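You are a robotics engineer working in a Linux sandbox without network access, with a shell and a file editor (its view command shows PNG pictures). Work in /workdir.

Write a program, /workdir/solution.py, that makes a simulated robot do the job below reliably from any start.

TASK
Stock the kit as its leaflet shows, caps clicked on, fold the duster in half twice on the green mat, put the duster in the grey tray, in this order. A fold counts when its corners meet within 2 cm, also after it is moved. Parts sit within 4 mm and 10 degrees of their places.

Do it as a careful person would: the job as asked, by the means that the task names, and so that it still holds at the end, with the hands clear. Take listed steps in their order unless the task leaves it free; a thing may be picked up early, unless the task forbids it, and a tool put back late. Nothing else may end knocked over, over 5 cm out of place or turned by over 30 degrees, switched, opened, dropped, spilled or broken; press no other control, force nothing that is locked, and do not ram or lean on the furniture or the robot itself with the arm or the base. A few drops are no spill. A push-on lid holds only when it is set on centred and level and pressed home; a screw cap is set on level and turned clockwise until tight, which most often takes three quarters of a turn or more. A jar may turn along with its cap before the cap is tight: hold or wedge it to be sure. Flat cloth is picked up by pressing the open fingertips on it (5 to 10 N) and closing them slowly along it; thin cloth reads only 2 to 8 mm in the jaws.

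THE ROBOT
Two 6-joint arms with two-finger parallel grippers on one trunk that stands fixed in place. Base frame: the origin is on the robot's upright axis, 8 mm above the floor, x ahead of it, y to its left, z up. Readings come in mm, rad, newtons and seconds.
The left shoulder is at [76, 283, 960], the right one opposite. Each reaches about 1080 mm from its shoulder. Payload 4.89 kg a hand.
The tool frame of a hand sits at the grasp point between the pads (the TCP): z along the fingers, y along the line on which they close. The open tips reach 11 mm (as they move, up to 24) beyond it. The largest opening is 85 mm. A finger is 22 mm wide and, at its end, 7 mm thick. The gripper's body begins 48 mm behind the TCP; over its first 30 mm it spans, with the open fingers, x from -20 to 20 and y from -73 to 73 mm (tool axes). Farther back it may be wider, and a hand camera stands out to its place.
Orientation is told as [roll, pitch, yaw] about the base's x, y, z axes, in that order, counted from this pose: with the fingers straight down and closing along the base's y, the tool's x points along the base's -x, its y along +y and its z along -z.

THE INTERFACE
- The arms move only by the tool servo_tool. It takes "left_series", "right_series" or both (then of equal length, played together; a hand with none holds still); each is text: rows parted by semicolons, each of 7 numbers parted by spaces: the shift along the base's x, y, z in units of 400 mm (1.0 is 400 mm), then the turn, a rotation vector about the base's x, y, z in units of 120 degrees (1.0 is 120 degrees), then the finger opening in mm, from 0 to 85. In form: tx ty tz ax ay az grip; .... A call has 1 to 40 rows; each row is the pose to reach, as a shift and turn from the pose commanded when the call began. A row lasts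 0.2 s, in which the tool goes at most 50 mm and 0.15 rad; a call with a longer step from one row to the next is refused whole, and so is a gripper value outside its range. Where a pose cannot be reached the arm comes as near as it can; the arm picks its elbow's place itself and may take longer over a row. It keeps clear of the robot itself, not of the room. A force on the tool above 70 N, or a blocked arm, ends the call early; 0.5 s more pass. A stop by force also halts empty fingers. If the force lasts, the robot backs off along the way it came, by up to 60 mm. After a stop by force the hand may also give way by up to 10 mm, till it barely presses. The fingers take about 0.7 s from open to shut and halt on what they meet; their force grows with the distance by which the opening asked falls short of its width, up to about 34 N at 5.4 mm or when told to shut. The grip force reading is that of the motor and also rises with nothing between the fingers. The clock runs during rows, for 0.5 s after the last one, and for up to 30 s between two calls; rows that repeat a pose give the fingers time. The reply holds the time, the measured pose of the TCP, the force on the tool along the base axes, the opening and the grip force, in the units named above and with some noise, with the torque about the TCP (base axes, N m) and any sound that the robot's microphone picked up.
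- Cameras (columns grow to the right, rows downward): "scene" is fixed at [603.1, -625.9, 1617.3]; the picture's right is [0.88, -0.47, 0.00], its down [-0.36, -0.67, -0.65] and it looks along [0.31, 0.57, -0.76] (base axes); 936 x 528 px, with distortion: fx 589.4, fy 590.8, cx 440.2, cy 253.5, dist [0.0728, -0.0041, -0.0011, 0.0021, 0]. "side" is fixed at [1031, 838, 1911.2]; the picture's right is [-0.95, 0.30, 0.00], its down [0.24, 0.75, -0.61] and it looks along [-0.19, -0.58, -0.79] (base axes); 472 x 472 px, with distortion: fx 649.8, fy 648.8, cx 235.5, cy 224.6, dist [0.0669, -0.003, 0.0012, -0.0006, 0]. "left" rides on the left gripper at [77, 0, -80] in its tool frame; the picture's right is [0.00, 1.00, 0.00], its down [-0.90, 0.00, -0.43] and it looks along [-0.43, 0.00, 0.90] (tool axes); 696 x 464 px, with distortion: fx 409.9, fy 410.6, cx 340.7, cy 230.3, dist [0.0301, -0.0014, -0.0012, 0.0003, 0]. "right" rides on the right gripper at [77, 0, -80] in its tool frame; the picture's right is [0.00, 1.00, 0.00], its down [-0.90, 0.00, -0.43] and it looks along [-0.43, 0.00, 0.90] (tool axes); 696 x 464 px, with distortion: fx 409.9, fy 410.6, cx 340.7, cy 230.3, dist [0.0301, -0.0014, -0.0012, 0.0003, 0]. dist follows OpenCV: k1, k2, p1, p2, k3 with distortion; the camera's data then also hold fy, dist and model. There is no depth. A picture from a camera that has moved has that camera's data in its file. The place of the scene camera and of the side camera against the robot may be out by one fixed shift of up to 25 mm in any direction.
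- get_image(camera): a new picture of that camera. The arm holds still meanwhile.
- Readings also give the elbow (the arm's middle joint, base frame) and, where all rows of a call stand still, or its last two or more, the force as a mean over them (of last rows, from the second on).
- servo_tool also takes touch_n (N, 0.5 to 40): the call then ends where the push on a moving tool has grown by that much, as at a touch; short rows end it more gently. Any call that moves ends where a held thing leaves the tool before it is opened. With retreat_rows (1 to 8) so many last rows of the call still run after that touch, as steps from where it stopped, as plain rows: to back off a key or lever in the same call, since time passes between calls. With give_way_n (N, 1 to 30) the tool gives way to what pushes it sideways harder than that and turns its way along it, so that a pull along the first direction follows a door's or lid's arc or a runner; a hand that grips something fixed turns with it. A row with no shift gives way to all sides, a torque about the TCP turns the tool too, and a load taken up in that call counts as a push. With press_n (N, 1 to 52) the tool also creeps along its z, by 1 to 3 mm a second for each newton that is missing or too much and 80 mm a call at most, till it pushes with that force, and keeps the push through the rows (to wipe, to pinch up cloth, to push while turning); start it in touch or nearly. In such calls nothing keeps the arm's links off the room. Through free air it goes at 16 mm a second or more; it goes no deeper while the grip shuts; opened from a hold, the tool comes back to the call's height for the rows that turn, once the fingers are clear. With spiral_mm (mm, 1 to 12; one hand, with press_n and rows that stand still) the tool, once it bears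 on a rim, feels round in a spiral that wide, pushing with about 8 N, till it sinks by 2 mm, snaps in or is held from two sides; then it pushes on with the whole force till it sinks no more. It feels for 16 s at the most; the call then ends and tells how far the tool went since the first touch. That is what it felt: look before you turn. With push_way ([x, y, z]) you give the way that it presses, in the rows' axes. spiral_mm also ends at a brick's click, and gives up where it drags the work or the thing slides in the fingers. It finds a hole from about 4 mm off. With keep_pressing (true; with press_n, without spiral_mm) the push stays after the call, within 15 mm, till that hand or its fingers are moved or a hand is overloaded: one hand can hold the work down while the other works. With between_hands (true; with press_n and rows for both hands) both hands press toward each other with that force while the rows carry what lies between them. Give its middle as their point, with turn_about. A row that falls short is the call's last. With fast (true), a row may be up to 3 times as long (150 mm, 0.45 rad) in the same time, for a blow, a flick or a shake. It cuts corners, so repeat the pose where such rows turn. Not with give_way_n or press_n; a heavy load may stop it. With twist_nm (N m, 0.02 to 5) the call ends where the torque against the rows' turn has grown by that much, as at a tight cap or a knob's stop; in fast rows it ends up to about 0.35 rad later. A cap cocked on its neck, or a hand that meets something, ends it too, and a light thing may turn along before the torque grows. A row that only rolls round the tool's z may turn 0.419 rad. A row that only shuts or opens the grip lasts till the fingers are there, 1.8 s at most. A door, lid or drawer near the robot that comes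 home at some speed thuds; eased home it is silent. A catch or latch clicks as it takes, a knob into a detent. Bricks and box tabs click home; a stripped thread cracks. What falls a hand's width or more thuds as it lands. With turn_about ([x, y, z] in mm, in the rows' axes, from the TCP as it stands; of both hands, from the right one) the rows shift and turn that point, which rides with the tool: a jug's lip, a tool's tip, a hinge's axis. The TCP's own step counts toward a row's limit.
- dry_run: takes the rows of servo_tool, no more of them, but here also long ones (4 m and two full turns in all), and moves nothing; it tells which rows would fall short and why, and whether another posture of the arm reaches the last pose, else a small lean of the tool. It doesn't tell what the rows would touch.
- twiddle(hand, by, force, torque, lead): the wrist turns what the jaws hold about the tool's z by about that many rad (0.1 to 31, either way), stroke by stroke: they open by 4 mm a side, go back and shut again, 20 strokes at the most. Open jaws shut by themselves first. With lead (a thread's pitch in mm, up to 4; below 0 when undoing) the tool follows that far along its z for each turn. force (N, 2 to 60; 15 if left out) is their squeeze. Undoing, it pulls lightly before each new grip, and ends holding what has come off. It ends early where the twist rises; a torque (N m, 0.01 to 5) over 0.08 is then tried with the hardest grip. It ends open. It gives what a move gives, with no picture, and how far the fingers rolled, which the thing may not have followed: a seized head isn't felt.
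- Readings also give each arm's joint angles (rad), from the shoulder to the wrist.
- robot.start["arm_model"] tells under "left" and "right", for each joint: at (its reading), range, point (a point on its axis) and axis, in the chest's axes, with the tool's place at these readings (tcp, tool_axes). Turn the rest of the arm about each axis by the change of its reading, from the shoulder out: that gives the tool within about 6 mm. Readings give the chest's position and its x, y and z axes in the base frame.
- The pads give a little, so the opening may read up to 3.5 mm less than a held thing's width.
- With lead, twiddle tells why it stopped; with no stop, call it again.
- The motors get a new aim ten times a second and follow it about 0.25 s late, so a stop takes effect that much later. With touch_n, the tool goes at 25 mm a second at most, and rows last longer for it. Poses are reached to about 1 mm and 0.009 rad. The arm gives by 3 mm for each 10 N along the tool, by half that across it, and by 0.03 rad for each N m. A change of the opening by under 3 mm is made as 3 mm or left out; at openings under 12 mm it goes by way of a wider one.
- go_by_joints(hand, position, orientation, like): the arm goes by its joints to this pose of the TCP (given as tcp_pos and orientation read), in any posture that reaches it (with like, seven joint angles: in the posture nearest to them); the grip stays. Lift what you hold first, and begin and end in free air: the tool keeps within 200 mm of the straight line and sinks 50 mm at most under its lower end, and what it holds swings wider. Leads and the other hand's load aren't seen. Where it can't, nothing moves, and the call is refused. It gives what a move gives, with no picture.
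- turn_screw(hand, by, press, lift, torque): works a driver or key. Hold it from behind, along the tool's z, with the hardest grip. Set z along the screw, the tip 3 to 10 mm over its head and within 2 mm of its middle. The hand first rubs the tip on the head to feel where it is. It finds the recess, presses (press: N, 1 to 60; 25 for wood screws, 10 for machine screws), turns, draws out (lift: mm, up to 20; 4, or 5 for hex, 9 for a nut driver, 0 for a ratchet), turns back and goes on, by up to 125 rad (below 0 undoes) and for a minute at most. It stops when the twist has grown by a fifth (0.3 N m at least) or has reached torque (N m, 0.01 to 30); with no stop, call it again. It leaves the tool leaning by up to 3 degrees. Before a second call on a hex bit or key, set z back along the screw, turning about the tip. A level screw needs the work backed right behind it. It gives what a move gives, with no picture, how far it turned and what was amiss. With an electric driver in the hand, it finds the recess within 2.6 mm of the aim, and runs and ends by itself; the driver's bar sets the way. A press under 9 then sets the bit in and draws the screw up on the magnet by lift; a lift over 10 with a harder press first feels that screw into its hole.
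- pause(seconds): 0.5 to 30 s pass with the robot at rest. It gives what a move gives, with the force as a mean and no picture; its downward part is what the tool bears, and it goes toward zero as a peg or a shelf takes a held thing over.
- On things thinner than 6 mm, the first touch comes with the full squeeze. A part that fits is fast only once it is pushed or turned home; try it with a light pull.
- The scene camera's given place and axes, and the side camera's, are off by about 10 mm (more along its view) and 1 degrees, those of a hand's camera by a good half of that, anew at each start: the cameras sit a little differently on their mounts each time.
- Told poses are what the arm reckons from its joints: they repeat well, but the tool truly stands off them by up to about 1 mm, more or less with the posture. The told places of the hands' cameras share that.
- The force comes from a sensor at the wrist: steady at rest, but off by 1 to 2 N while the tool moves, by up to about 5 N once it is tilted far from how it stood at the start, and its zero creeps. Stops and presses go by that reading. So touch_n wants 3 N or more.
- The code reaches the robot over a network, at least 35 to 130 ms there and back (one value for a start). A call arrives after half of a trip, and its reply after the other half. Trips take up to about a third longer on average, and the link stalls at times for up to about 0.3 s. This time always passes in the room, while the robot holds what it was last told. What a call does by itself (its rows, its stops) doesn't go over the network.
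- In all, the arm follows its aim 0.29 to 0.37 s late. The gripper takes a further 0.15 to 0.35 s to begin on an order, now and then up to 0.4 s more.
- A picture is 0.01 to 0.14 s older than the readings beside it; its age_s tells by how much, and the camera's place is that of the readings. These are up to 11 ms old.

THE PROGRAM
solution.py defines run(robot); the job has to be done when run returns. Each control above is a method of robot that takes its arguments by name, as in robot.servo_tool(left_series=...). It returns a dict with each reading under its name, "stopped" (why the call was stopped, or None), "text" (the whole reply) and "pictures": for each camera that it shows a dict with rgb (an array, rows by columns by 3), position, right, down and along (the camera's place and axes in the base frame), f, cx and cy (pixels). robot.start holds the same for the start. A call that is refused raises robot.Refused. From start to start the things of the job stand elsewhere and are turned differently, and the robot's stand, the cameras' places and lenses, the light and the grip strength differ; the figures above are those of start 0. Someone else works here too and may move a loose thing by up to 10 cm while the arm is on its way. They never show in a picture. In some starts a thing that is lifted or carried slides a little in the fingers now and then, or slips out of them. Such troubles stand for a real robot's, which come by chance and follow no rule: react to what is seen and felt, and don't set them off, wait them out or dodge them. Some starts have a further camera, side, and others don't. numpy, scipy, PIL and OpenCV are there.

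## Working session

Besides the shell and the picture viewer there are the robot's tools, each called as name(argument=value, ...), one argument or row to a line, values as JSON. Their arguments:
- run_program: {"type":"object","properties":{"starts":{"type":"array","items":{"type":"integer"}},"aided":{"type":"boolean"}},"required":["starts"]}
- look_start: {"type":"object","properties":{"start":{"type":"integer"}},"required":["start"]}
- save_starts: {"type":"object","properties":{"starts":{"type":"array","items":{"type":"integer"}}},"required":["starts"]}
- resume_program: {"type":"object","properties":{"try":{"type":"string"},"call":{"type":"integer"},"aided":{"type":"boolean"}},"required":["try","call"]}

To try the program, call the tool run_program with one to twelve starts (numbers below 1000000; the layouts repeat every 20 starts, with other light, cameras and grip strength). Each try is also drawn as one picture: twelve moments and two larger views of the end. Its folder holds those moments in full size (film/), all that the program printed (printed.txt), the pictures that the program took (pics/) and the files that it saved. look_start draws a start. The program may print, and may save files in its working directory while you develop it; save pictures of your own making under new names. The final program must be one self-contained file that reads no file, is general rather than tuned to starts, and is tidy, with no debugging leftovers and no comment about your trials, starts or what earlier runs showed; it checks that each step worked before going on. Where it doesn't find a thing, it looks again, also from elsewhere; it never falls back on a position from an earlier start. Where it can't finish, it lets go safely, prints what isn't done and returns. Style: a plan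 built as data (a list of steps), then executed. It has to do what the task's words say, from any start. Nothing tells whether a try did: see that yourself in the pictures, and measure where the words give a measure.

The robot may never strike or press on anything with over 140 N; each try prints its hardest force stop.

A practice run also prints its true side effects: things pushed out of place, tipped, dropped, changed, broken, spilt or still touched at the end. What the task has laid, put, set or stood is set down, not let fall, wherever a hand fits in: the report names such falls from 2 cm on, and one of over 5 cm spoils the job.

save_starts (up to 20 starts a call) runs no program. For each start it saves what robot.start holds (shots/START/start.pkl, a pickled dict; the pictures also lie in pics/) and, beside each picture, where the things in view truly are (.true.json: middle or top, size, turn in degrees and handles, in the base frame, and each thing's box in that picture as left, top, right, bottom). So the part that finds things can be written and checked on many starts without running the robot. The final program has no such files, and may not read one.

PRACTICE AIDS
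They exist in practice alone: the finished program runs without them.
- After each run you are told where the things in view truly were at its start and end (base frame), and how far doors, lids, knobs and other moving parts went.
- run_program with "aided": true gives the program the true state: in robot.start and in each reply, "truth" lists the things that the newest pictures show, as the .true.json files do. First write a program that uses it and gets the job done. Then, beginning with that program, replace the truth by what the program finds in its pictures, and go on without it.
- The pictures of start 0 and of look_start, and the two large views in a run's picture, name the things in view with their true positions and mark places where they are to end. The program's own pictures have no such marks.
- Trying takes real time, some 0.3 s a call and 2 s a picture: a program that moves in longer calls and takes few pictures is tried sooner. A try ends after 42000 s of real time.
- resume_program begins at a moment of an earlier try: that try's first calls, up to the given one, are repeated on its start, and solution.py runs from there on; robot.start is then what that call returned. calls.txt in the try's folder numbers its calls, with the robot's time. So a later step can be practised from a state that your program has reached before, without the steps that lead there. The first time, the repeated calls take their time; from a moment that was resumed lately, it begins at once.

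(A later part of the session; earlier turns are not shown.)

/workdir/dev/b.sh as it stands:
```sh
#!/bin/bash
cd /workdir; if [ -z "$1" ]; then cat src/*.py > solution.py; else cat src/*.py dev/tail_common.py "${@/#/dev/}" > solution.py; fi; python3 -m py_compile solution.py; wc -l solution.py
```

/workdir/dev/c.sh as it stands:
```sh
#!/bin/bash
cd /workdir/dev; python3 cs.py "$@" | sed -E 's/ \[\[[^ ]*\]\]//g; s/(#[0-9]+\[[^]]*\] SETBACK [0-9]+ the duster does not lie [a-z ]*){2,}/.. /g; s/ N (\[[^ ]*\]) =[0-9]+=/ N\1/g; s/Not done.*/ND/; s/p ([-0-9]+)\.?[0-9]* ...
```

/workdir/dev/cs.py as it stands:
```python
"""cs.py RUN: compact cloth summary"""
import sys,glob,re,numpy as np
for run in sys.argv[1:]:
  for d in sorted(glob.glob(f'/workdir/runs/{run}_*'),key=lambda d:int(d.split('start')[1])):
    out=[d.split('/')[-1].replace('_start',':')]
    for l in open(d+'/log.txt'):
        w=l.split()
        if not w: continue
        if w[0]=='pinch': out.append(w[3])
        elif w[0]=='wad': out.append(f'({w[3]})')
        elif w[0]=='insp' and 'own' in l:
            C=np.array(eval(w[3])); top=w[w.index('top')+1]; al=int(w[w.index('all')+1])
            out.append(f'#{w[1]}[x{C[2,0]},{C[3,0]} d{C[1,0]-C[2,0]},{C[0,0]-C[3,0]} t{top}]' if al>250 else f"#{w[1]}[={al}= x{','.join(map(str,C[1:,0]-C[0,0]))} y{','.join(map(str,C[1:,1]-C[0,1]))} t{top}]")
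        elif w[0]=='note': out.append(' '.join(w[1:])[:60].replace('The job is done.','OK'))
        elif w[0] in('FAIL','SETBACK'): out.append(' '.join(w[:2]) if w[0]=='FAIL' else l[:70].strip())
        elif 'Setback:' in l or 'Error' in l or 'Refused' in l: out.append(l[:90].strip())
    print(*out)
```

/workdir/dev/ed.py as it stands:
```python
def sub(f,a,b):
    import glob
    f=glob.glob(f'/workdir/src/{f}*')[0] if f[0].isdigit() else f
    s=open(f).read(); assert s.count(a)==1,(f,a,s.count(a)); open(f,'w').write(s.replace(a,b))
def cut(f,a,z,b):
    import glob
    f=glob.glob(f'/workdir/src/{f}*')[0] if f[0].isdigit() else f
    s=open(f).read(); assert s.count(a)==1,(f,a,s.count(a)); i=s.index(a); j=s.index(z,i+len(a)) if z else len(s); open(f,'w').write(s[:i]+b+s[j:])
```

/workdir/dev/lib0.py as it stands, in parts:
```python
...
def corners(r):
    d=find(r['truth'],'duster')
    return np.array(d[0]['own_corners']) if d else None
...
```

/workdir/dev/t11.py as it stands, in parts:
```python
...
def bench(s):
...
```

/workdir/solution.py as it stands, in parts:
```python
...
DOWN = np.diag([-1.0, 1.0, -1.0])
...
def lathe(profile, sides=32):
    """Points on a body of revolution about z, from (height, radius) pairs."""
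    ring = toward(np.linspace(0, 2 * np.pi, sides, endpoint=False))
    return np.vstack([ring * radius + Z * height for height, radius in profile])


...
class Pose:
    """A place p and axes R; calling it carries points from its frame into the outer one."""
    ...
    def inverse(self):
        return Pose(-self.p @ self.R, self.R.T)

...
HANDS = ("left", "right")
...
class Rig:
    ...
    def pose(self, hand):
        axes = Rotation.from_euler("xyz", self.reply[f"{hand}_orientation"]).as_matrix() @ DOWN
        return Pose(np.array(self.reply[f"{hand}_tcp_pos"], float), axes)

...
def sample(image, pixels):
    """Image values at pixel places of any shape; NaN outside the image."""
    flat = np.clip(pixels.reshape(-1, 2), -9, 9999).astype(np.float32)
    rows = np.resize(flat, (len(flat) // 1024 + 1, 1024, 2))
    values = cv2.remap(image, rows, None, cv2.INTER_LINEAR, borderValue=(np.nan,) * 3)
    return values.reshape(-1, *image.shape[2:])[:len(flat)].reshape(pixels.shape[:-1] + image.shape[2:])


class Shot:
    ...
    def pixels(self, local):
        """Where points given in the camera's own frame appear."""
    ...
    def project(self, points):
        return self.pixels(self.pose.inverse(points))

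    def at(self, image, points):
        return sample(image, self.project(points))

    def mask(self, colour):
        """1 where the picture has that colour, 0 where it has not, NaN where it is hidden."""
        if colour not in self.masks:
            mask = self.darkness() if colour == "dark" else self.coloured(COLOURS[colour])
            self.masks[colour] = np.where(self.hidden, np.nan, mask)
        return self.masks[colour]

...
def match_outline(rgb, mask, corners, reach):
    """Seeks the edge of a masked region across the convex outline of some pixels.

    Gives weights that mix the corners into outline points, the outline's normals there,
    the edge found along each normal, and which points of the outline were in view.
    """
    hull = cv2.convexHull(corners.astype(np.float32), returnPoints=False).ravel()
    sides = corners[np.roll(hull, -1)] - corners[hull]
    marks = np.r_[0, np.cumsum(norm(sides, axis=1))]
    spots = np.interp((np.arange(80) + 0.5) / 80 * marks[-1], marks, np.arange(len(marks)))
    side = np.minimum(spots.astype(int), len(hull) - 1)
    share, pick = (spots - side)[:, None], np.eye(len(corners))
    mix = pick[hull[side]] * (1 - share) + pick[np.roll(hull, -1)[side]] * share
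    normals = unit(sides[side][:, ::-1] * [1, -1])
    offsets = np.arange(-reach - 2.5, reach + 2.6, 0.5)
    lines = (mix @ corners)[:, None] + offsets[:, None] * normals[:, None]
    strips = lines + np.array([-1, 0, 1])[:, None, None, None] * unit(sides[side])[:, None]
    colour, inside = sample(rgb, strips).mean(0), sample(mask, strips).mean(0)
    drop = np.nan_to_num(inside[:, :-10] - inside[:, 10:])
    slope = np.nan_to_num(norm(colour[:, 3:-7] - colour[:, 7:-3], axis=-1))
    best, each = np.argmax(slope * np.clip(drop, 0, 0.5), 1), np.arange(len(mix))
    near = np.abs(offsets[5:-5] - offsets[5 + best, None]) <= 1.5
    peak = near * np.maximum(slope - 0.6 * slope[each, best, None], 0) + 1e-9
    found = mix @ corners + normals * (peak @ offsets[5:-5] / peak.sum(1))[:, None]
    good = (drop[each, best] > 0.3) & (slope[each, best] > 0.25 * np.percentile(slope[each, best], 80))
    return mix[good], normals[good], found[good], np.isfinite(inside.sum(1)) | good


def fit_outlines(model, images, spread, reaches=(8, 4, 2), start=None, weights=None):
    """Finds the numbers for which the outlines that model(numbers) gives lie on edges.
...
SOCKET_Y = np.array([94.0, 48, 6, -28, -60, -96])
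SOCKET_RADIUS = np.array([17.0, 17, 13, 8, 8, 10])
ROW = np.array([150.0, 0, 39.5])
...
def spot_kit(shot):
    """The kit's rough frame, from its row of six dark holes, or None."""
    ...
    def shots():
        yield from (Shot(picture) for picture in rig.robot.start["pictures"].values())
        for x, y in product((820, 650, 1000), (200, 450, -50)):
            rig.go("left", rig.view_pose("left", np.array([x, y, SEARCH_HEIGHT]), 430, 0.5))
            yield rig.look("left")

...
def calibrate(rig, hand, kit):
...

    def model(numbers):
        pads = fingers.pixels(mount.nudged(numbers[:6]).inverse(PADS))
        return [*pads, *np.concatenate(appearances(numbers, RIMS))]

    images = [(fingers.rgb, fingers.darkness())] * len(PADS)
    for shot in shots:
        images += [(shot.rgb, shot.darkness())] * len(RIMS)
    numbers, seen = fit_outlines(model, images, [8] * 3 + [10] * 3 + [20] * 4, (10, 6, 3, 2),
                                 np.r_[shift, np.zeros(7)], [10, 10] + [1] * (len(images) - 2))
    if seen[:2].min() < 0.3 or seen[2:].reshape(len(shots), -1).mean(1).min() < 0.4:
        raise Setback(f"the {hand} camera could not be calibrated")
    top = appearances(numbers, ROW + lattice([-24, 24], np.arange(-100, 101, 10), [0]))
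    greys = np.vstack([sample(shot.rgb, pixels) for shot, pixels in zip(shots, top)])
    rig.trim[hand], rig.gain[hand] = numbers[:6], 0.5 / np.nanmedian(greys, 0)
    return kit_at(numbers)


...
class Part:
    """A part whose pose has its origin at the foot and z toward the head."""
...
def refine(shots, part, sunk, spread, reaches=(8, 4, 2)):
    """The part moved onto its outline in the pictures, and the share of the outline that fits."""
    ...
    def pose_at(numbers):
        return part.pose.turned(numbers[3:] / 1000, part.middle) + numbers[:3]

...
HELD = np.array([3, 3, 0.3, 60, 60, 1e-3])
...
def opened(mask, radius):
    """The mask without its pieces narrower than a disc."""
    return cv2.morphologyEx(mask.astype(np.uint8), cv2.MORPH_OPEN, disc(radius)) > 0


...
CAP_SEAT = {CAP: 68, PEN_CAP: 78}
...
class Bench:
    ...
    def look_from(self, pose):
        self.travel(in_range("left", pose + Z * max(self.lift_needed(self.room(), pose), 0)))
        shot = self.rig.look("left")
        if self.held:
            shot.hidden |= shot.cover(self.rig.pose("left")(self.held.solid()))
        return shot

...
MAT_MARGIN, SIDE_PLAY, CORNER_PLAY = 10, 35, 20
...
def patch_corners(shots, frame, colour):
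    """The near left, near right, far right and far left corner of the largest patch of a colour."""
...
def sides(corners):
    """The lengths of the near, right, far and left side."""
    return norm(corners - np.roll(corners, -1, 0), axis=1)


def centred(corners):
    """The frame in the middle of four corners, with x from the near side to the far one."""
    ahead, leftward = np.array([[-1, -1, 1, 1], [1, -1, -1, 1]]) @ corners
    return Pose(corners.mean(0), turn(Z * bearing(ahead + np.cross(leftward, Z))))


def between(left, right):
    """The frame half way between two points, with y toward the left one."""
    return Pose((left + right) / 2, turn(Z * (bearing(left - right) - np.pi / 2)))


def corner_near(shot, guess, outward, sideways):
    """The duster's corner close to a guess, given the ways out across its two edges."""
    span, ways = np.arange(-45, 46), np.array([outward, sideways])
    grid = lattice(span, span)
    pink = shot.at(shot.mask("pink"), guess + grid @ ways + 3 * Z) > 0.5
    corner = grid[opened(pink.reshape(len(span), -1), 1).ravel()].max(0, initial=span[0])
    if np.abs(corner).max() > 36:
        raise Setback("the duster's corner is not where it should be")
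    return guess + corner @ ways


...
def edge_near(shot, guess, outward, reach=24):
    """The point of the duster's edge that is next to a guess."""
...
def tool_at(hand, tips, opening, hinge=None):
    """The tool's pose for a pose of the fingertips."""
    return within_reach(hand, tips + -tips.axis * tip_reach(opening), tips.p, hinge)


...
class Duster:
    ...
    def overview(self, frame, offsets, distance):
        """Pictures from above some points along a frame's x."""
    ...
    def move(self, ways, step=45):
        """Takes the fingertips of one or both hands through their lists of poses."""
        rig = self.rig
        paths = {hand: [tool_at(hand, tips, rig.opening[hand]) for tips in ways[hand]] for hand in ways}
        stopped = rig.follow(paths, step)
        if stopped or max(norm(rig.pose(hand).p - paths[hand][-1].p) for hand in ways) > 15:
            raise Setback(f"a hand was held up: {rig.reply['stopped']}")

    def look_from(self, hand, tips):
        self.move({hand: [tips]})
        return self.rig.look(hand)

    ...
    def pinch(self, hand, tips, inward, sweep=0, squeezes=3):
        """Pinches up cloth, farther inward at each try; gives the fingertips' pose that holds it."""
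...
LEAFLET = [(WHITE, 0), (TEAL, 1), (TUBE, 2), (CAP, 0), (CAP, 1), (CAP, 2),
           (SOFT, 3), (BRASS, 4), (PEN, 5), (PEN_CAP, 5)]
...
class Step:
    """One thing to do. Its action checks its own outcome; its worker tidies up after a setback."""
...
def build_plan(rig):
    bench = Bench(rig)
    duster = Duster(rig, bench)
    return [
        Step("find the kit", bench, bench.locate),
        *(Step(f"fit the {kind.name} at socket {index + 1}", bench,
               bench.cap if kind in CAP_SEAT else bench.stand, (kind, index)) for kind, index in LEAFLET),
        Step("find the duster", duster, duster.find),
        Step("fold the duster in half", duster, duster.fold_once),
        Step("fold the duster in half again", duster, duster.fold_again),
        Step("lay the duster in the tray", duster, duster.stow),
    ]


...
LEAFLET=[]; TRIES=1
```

run_program(
  starts=[15,115,301],
  aided=true,
)

```text
start 15: the program ran to its end; ended at 333 s after 153 calls; force stops 0; side effects: none; picture: runs/062_start15/film.png
truly, at the start (base frame, mm): contact cleaner bottle middle [660.0, 254.0, 767.0], turned -4.0 degrees; screen cleaner bottle middle [595.0, 168.0, 767.0], turned -52.0 degrees; swab tube middle [739.0, 215.0, 767.0], turned 67.0 degrees; soft brush middle [807.0, 264.0, 785.0], turned -89.0 degrees; brass brush middle [867.0, 266.0, 785.0], turned -89.0 degrees; contact pen middle [927.0, 267.0, 782.0], turned -89.0 degrees; bottle cap middle [644.0, 346.0, 736.0], turned 113.0 degrees; bottle cap middle [711.0, 392.0, 736.0], turned 151.0 degrees; bottle cap middle [785.0, 397.0, 736.0], turned -122.0 degrees; pen cap middle [999.0, 341.0, 736.0], turned -83.0 degrees; duster middle [907.0, -286.0, 729.0], its own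 corners [[698.0, -183.0, 729.0], [795.0, -496.0, 728.0], [1112.0, -384.0, 728.0], [1020.0, -97.0, 728.0]], 96% lying open; green mat top [896.0, -303.0, 727.0], turned -82.0 degrees; grey tray top [780.0, 44.0, 731.0], turned -82.0 degrees; small microphone middle [632.0, 442.0, 742.0], turned -85.0 degrees; spare battery pack middle [600.0, 559.0, 770.0], turned -82.0 degrees; cleaning kit middle [812.0, 49.0, 747.0], turned -82.0 degrees
truly, at the end (base frame, mm): contact cleaner bottle middle [660.0, 254.0, 767.0], turned -4.0 degrees; screen cleaner bottle middle [595.0, 168.0, 767.0], turned -52.0 degrees; swab tube middle [739.0, 215.0, 767.0], turned 67.0 degrees; soft brush middle [807.0, 264.0, 785.0], turned -89.0 degrees; brass brush middle [867.0, 266.0, 785.0], turned -89.0 degrees; contact pen middle [927.0, 267.0, 782.0], turned -89.0 degrees; bottle cap middle [644.0, 346.0, 736.0], turned 113.0 degrees; bottle cap middle [711.0, 392.0, 736.0], turned 151.0 degrees; bottle cap middle [785.0, 397.0, 736.0], turned -122.0 degrees; pen cap middle [999.0, 341.0, 736.0], turned -83.0 degrees; duster middle [773.0, 28.0, 734.0], its own corners [[708.0, -67.0, 732.0], [715.0, -68.0, 736.0], [717.0, -68.0, 735.0], [713.0, -66.0, 734.0]], 26% lying open; green mat top [896.0, -303.0, 727.0], turned -82.0 degrees; grey tray top [780.0, 44.0, 731.0], turned -82.0 degrees; spare battery pack middle [651.0, 566.0, 770.0], turned -82.0 degrees; small microphone middle [632.0, 442.0, 742.0], turned -85.0 degrees; spare battery pack middle [703.0, 573.0, 770.0], turned -82.0 degrees

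start 115: the program ran to its end; ended at 316 s after 142 calls; force stops 0; side effects: none; picture: runs/062_start115/film.png
truly, at the start (base frame, mm): contact cleaner bottle middle [660.0, 254.0, 766.0], turned -4.0 degrees; screen cleaner bottle middle [595.0, 168.0, 766.0], turned -52.0 degrees; swab tube middle [739.0, 215.0, 766.0], turned 67.0 degrees; soft brush middle [807.0, 264.0, 784.0], turned -89.0 degrees; brass brush middle [867.0, 266.0, 784.0], turned -89.0 degrees; contact pen middle [927.0, 267.0, 781.0], turned -89.0 degrees; bottle cap middle [644.0, 346.0, 735.0], turned 113.0 degrees; bottle cap middle [711.0, 392.0, 735.0], turned 151.0 degrees; bottle cap middle [785.0, 397.0, 735.0], turned -122.0 degrees; pen cap middle [999.0, 341.0, 735.0], turned -83.0 degrees; duster middle [907.0, -286.0, 729.0], its own corners [[698.0, -183.0, 728.0], [795.0, -496.0, 728.0], [1112.0, -384.0, 728.0], [1020.0, -97.0, 728.0]], 96% lying open; green mat top [896.0, -303.0, 727.0], turned -82.0 degrees; grey tray top [780.0, 44.0, 730.0], turned -82.0 degrees; small microphone middle [632.0, 442.0, 741.0], turned -85.0 degrees; spare battery pack middle [600.0, 559.0, 769.0], turned -82.0 degrees; small microphone middle [743.0, 458.0, 741.0], turned -80.0 degrees
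truly, at the end (base frame, mm): contact cleaner bottle middle [660.0, 254.0, 766.0], turned -4.0 degrees; screen cleaner bottle middle [595.0, 168.0, 766.0], turned -52.0 degrees; swab tube middle [739.0, 215.0, 766.0], turned 67.0 degrees; soft brush middle [807.0, 264.0, 784.0], turned -89.0 degrees; brass brush middle [867.0, 266.0, 784.0], turned -89.0 degrees; contact pen middle [927.0, 267.0, 781.0], turned -89.0 degrees; bottle cap middle [644.0, 346.0, 735.0], turned 113.0 degrees; bottle cap middle [711.0, 392.0, 735.0], turned 151.0 degrees; bottle cap middle [785.0, 397.0, 735.0], turned -122.0 degrees; pen cap middle [999.0, 341.0, 735.0], turned -83.0 degrees; duster middle [771.0, 31.0, 734.0], its own corners [[712.0, -62.0, 731.0], [709.0, -66.0, 736.0], [713.0, -65.0, 734.0], [715.0, -64.0, 732.0]], 26% lying open; green mat top [896.0, -303.0, 727.0], turned -82.0 degrees; grey tray top [780.0, 44.0, 730.0], turned -82.0 degrees; spare battery pack middle [600.0, 559.0, 769.0], turned -82.0 degrees; spare battery pack middle [651.0, 566.0, 769.0], turned -82.0 degrees; small microphone middle [632.0, 442.0, 741.0], turned -85.0 degrees

start 301: the program ran to its end; ended at 300 s after 142 calls; force stops 0; side effects: none; picture: runs/062_start301/film.png
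truly, at the start (base frame, mm): contact cleaner bottle middle [646.0, 390.0, 765.0], turned 19.0 degrees; screen cleaner bottle middle [588.0, 285.0, 765.0], turned 105.0 degrees; swab tube middle [881.0, 356.0, 765.0], turned 166.0 degrees; soft brush middle [819.0, 258.0, 783.0], turned -74.0 degrees; brass brush middle [877.0, 275.0, 783.0], turned -74.0 degrees; contact pen middle [934.0, 292.0, 780.0], turned -74.0 degrees; bottle cap middle [919.0, 400.0, 734.0], turned -77.0 degrees; bottle cap middle [824.0, 367.0, 734.0], turned 92.0 degrees; bottle cap middle [639.0, 239.0, 734.0], turned 87.0 degrees; pen cap middle [742.0, 327.0, 734.0], turned 158.0 degrees; duster middle [906.0, -242.0, 727.0], its own corners [[698.0, -139.0, 727.0], [795.0, -451.0, 726.0], [1111.0, -340.0, 727.0], [1019.0, -52.0, 726.0]], 96% lying open; green mat top [893.0, -259.0, 726.0], turned -83.0 degrees; grey tray top [782.0, 90.0, 729.0], turned -83.0 degrees; small microphone middle [640.0, 490.0, 740.0], turned -86.0 degrees; spare battery pack middle [610.0, 607.0, 768.0], turned -83.0 degrees; spare battery pack middle [661.0, 614.0, 768.0], turned -83.0 degrees
truly, at the end (base frame, mm): contact cleaner bottle middle [646.0, 390.0, 765.0], turned 19.0 degrees; screen cleaner bottle middle [588.0, 285.0, 765.0], turned 105.0 degrees; swab tube middle [881.0, 356.0, 765.0], turned 166.0 degrees; soft brush middle [819.0, 258.0, 783.0], turned -74.0 degrees; brass brush middle [877.0, 275.0, 783.0], turned -74.0 degrees; contact pen middle [934.0, 292.0, 780.0], turned -74.0 degrees; bottle cap middle [919.0, 400.0, 734.0], turned -77.0 degrees; bottle cap middle [824.0, 367.0, 734.0], turned 92.0 degrees; bottle cap middle [639.0, 239.0, 734.0], turned 87.0 degrees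; pen cap middle [742.0, 327.0, 734.0], turned 158.0 degrees; duster middle [774.0, 76.0, 732.0], its own corners [[706.0, -9.0, 730.0], [709.0, -19.0, 734.0], [714.0, -19.0, 733.0], [717.0, -18.0, 731.0]], 26% lying open; green mat top [893.0, -259.0, 726.0], turned -83.0 degrees; grey tray top [782.0, 90.0, 729.0], turned -83.0 degrees; spare battery pack middle [610.0, 607.0, 768.0], turned -83.0 degrees; spare battery pack middle [661.0, 614.0, 768.0], turned -83.0 degrees; small microphone middle [640.0, 490.0, 740.0], turned -86.0 degrees
```

```bash
cd /workdir/dev; ./c.sh 061; python3 undef.py x | grep -v "unused local"
```

```text
undefined []
unused ['__call__', '__add__', '_', '__init__', 'run', '__matmul__']
213 101             series[f"{hand}_series"] = ";".join(" ".join(f"{n:.6f}" for n in row) for row in numbers)
304 104     return values.reshape(-1, *image.shape[2:])[:len(flat)].reshape(pixels.shape[:-1] + image.shape[2:])
385 103     good = (drop[each, best] > 0.3) & (slope[each, best] > 0.25 * np.percentile(slope[each, best], 80))
420 103 RIMS = np.array([ROW + Y * y + lathe([(0, radius)], 64) for y, radius in zip(SOCKET_Y, SOCKET_RADIUS)])
475 103     outer, inner = (sample(grey, fingers.pixels(mount.inverse(spots.reshape(-1, 3)) - shifts[:, None]))
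481 101     """Finds how a camera sits on its hand, and its colour cast, from the fingers and the sockets."""
490 101     kit = next((spot + shot.pose.R @ shift for shot in shots[::-1] if (spot := spot_kit(shot))), kit)
631 102         lambda numbers: [shot.project(pose_at(numbers)(solid)) for solid in solids for shot in shots],
716 103         self.heights = np.zeros((len(self.XS), len(self.YS)), np.uint8) if heights is None else heights
888 101         return np.median(shot.at(shot.rgb.max(2), middle)) / np.median(shot.at(shot.rgb.max(2), rim))
954 102         """Finds the loose parts and whatever else stands about; looks farther if some are missing."""
994 105         """Tells whether a socket looks as it should, from close by and with the tool's axes as given."""
1056 103         part, fit = refine([shot], Part(self.held.kind, hand @ self.held.pose), 0, HELD, (12, 6, 3, 2))
1250 101     """Of layered corners close to a guess, the one that sticks out most across each of two edges."""
1253 106     pink = opened(shot.at(shot.mask("pink"), guess + grid @ ways + 3 * Z).reshape(len(span), -1) > 0.5, 2)
1299 101     """The fingertips' pose, leant as the arm's length calls for, but with both tips equally high."""
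1304 101     """The tool's axes, square with the given ones but for its wrist leaning back and to the left."""
1349 102         self.corners = patch_corners(self.overview(frame, (-spread, spread), distance), frame, "pink")
1352 101         """Makes sure that the duster's sides, from the near one on, are those shares of its size."""
1353 102         if np.abs(sides(self.corners)[:len(shares)] - self.size * np.array(shares)).max() > SIDE_PLAY:
1359 104         paths = {hand: [tool_at(hand, tips, rig.opening[hand]) for tips in ways[hand]] for hand in ways}
1378 101         """Pinches up cloth, farther inward at each try; gives the fingertips' pose that holds it."""
1403 104         self.move({hand: [frame @ grip for frame in frames] for hand, grip in self.grips.items()}, step)
1423 103         """Slides the open duster by a corner till the left hand can stand upright on its left side."""
1428 103             spot = Pose(self.corners[0], centred(self.corners).R) @ Pose(np.array([45, -30, 20]), DOWN)
1477 105             edge = between(*(edge_near(shot, middle + side * leftward, -ahead, 9) for side in (15, -15)))
1484 101                 shot = self.look_from("left", self.pinch("left", tips, ahead) + (40 * Z + 6 * ahead))
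1508 105         """Lifts the duster by its middle, so that it hangs double, and draws it taut toward the tray."""
1615 106                bench.cap if kind in CAP_SEAT else bench.stand, (kind, index)) for kind, index in LEAFLET),
```

```bash
cd /workdir/dev; ./c.sh 062; python3 - <<'E'
from ed import *
sub('10','''            series[f"{hand}_series"] = ";".join(" ".join(f"{n:.6f}" for n in row) for row in numbers)
''','''            lines = [" ".join(f"{number:.6f}" for number in row) for row in numbers]
            series[f"{hand}_series"] = ";".join(lines)
''')
sub('20','''    return values.reshape(-1, *image.shape[2:])[:len(flat)].reshape(pixels.shape[:-1] + image.shape[2:])
''','''    channels = image.shape[2:]
    return values.reshape(-1, *channels)[:len(flat)].reshape(pixels.shape[:-1] + channels)
''')
sub('20','''    peak = near * np.maximum(slope - 0.6 * slope[each, best, None], 0) + 1e-9
''','''    steepest = slope[each, best]
    peak = near * np.maximum(slope - 0.6 * steepest[:, None], 0) + 1e-9
''')
sub('20','(slope[each, best] > 0.25 * np.percentile(slope[each, best], 80))','(steepest > 0.25 * np.percentile(steepest, 80))')
sub('30','RIMS = np.array([ROW + Y * y + lathe([(0, radius)], 64) for y, radius in zip(SOCKET_Y, SOCKET_RADIUS)])','RIMS = np.array([ROW + Y * y + lathe([(0, r)], 64) for y, r in zip(SOCKET_Y, SOCKET_RADIUS)])')
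sub('30','''    outer, inner = (sample(grey, fingers.pixels(mount.inverse(spots.reshape(-1, 3)) - shifts[:, None]))
                    for spots in (edges + outward, edges - outward))
''','''    outer, inner = (sample(grey, fingers.pixels(spots.reshape(-1, 3) - shifts[:, None]))
                    for spots in mount.inverse([edges + outward, edges - outward]))
''')
sub('30','Finds how a camera sits on its hand, and its colour cast, from the fingers and the sockets.',"Finds a camera's true mount and its colour cast, from the fingers and the sockets.")
sub('30','''    kit = next((spot + shot.pose.R @ shift for shot in shots[::-1] if (spot := spot_kit(shot))), kit)
''','''    sightings = (spot + shot.pose.R @ shift for shot in shots[::-1] if (spot := spot_kit(shot)))
    kit = next(sightings, kit)
''')
sub('40','''    numbers, seen = fit_outlines(
        lambda numbers: [shot.project(pose_at(numbers)(solid)) for solid in solids for shot in shots],
        images, spread, reaches)
''','''    def model(numbers):
        return [shot.project(pose_at(numbers)(solid)) for solid in solids for shot in shots]

    numbers, seen = fit_outlines(model, images, spread, reaches)
''')
sub('50','''        self.heights = np.zeros((len(self.XS), len(self.YS)), np.uint8) if heights is None else heights
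''','''        flat = np.zeros((len(self.XS), len(self.YS)), np.uint8)
        self.heights = flat if heights is None else heights
''')
sub('60','''        return np.median(shot.at(shot.rgb.max(2), middle)) / np.median(shot.at(shot.rgb.max(2), rim))
''','''        brightness = shot.rgb.max(2)
        return np.median(shot.at(brightness, middle)) / np.median(shot.at(brightness, rim))
''')
sub('60','Finds the loose parts and whatever else stands about; looks farther if some are missing.','Finds the loose parts and what else stands about; looks farther if some are missing.')
sub('60',"Tells whether a socket looks as it should, from close by and with the tool's axes as given.","Tells whether a socket looks as it should from close by, the tool having those axes.")
sub('60','''        part, fit = refine([shot], Part(self.held.kind, hand @ self.held.pose), 0, HELD, (12, 6, 3, 2))
''','''        part = Part(self.held.kind, hand @ self.held.pose)
        part, fit = refine([shot], part, 0, HELD, (12, 6, 3, 2))
''')
sub('70','Of layered corners close to a guess, the one that sticks out most across each of two edges.','Of layered corners near a guess, the one that sticks out most across each of two edges.')
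sub('70','''    pink = opened(shot.at(shot.mask("pink"), guess + grid @ ways + 3 * Z).reshape(len(span), -1) > 0.5, 2)
''','''    pink = shot.at(shot.mask("pink"), guess + grid @ ways + 3 * Z) > 0.5
    pink = opened(pink.reshape(len(span), -1), 2)
''')
sub('70',"The fingertips' pose, leant as the arm's length calls for, but with both tips equally high.","The fingertips' pose, leant as the arm's length calls for, with both tips equally high.")
sub('70',"The tool's axes, square with the given ones but for its wrist leaning back and to the left.","The tool's axes, square with the given ones but for its wrist leaning back and left.")
sub('70','''        self.corners = patch_corners(self.overview(frame, (-spread, spread), distance), frame, "pink")
''','''        shots = self.overview(frame, (-spread, spread), distance)
        self.corners = patch_corners(shots, frame, "pink")
''')
sub('70','''        """Makes sure that the duster's sides, from the near one on, are those shares of its size."""
        if np.abs(sides(self.corners)[:len(shares)] - self.size * np.array(shares)).max() > SIDE_PLAY:
''','''        """Checks that the duster's sides, from the near one on, are those shares of its size."""
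        errors = sides(self.corners)[:len(shares)] - self.size * np.array(shares)
        if np.abs(errors).max() > SIDE_PLAY:
''')
sub('70','''        paths = {hand: [tool_at(hand, tips, rig.opening[hand]) for tips in ways[hand]] for hand in ways}
''','''        paths = {hand: [tool_at(hand, tips, rig.opening[hand]) for tips in way]
                 for hand, way in ways.items()}
''')
sub('70',"Pinches up cloth, farther inward at each try; gives the fingertips' pose that holds it.","Pinches up cloth, farther in at each try; gives the fingertips' pose that holds it.")
sub('70','''        self.move({hand: [frame @ grip for frame in frames] for hand, grip in self.grips.items()}, step)
''','''        self.move({hand: [frame @ self.grips[hand] for frame in frames] for hand in HANDS}, step)
''')
sub('70',"Slides the open duster by a corner till the left hand can stand upright on its left side.","Slides the open duster by a corner till the left hand can stand upright on its side.")
sub('70','''            spot = Pose(self.corners[0], centred(self.corners).R) @ Pose(np.array([45, -30, 20]), DOWN)
''','''            corner = Pose(self.corners[0], centred(self.corners).R)
            spot = corner @ Pose(np.array([45, -30, 20]), DOWN)
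''')
sub('70','''            edge = between(*(edge_near(shot, middle + side * leftward, -ahead, 9) for side in (15, -15)))
''','''            edge = between(*(edge_near(shot, middle + y * leftward, -ahead, 9) for y in (15, -15)))
''')
sub('70','''                shot = self.look_from("left", self.pinch("left", tips, ahead) + (40 * Z + 6 * ahead))
''','''                tips = self.pinch("left", tips, ahead)
                shot = self.look_from("left", tips + (40 * Z + 6 * ahead))
''')
sub('70',"Lifts the duster by its middle, so that it hangs double, and draws it taut toward the tray.","Lifts the duster by its middle and lays it down double, its spine toward the tray.")
sub('90','''        *(Step(f"fit the {kind.name} at socket {index + 1}", bench,
               bench.cap if kind in CAP_SEAT else bench.stand, (kind, index)) for kind, index in LEAFLET),
''','''        *(Step(f"fit the {kind.name} at socket {index + 1}", bench,
               bench.cap if kind in CAP_SEAT else bench.stand, (kind, index))
          for kind, index in LEAFLET),
''')
E
python3 undef.py x | grep -v "unused local"; ./b.sh; cp ../solution.py clean_v1.py
```

```text
062:15 #42[x157,108 d-330,-330 t20] #53[x151,101 d-327,-329 t20] c0,1 c4,2 2.4 4.1 #79[x-242,-235 d-6,-6 t13] p-1 p18 2.7 4.3 #115[=8= x-3,1,2 y-6,-8,-2 t21] N[-4,3] c1,3 (6.8) 6.8 c-4,5 (9.2) 9.2 #146[=10= x7,9,5 y-2,-2,0 t22] N[0,0] 152 OK
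062:115 #42[x159,106 d-331,-329 t19] c1,-1 c6,5 3.2 2.8 #68[x-236,-236 d-5,-6 t12] p-1 p16 2.8 2.0 #104[=13= x-8,-4,2 y-9,-8,-10 t26] N[0,0] c-4,3 4.4 c-1,5 4.0 #135[=7= x-4,0,2 y-3,-3,-2 t31] N[0,0] 141 OK
062:301 #42[x175,117 d-327,-332 t24] c2,1 c7,1 2.9 2.9 #68[x-214,-212 d-5,-7 t11] p-1 p19 2.3 4.3 #104[=13= x-7,-2,6 y-9,-12,-11 t20] N[0,0] c-2,7 3.6 c-3,0 4.9 #135[=14= x2,7,10 y-10,-11,-10 t18] N[0,0] 141 OK
undefined []
unused ['__init__', 'run', '__matmul__', '__add__', '_', '__call__']
1659 solution.py
```

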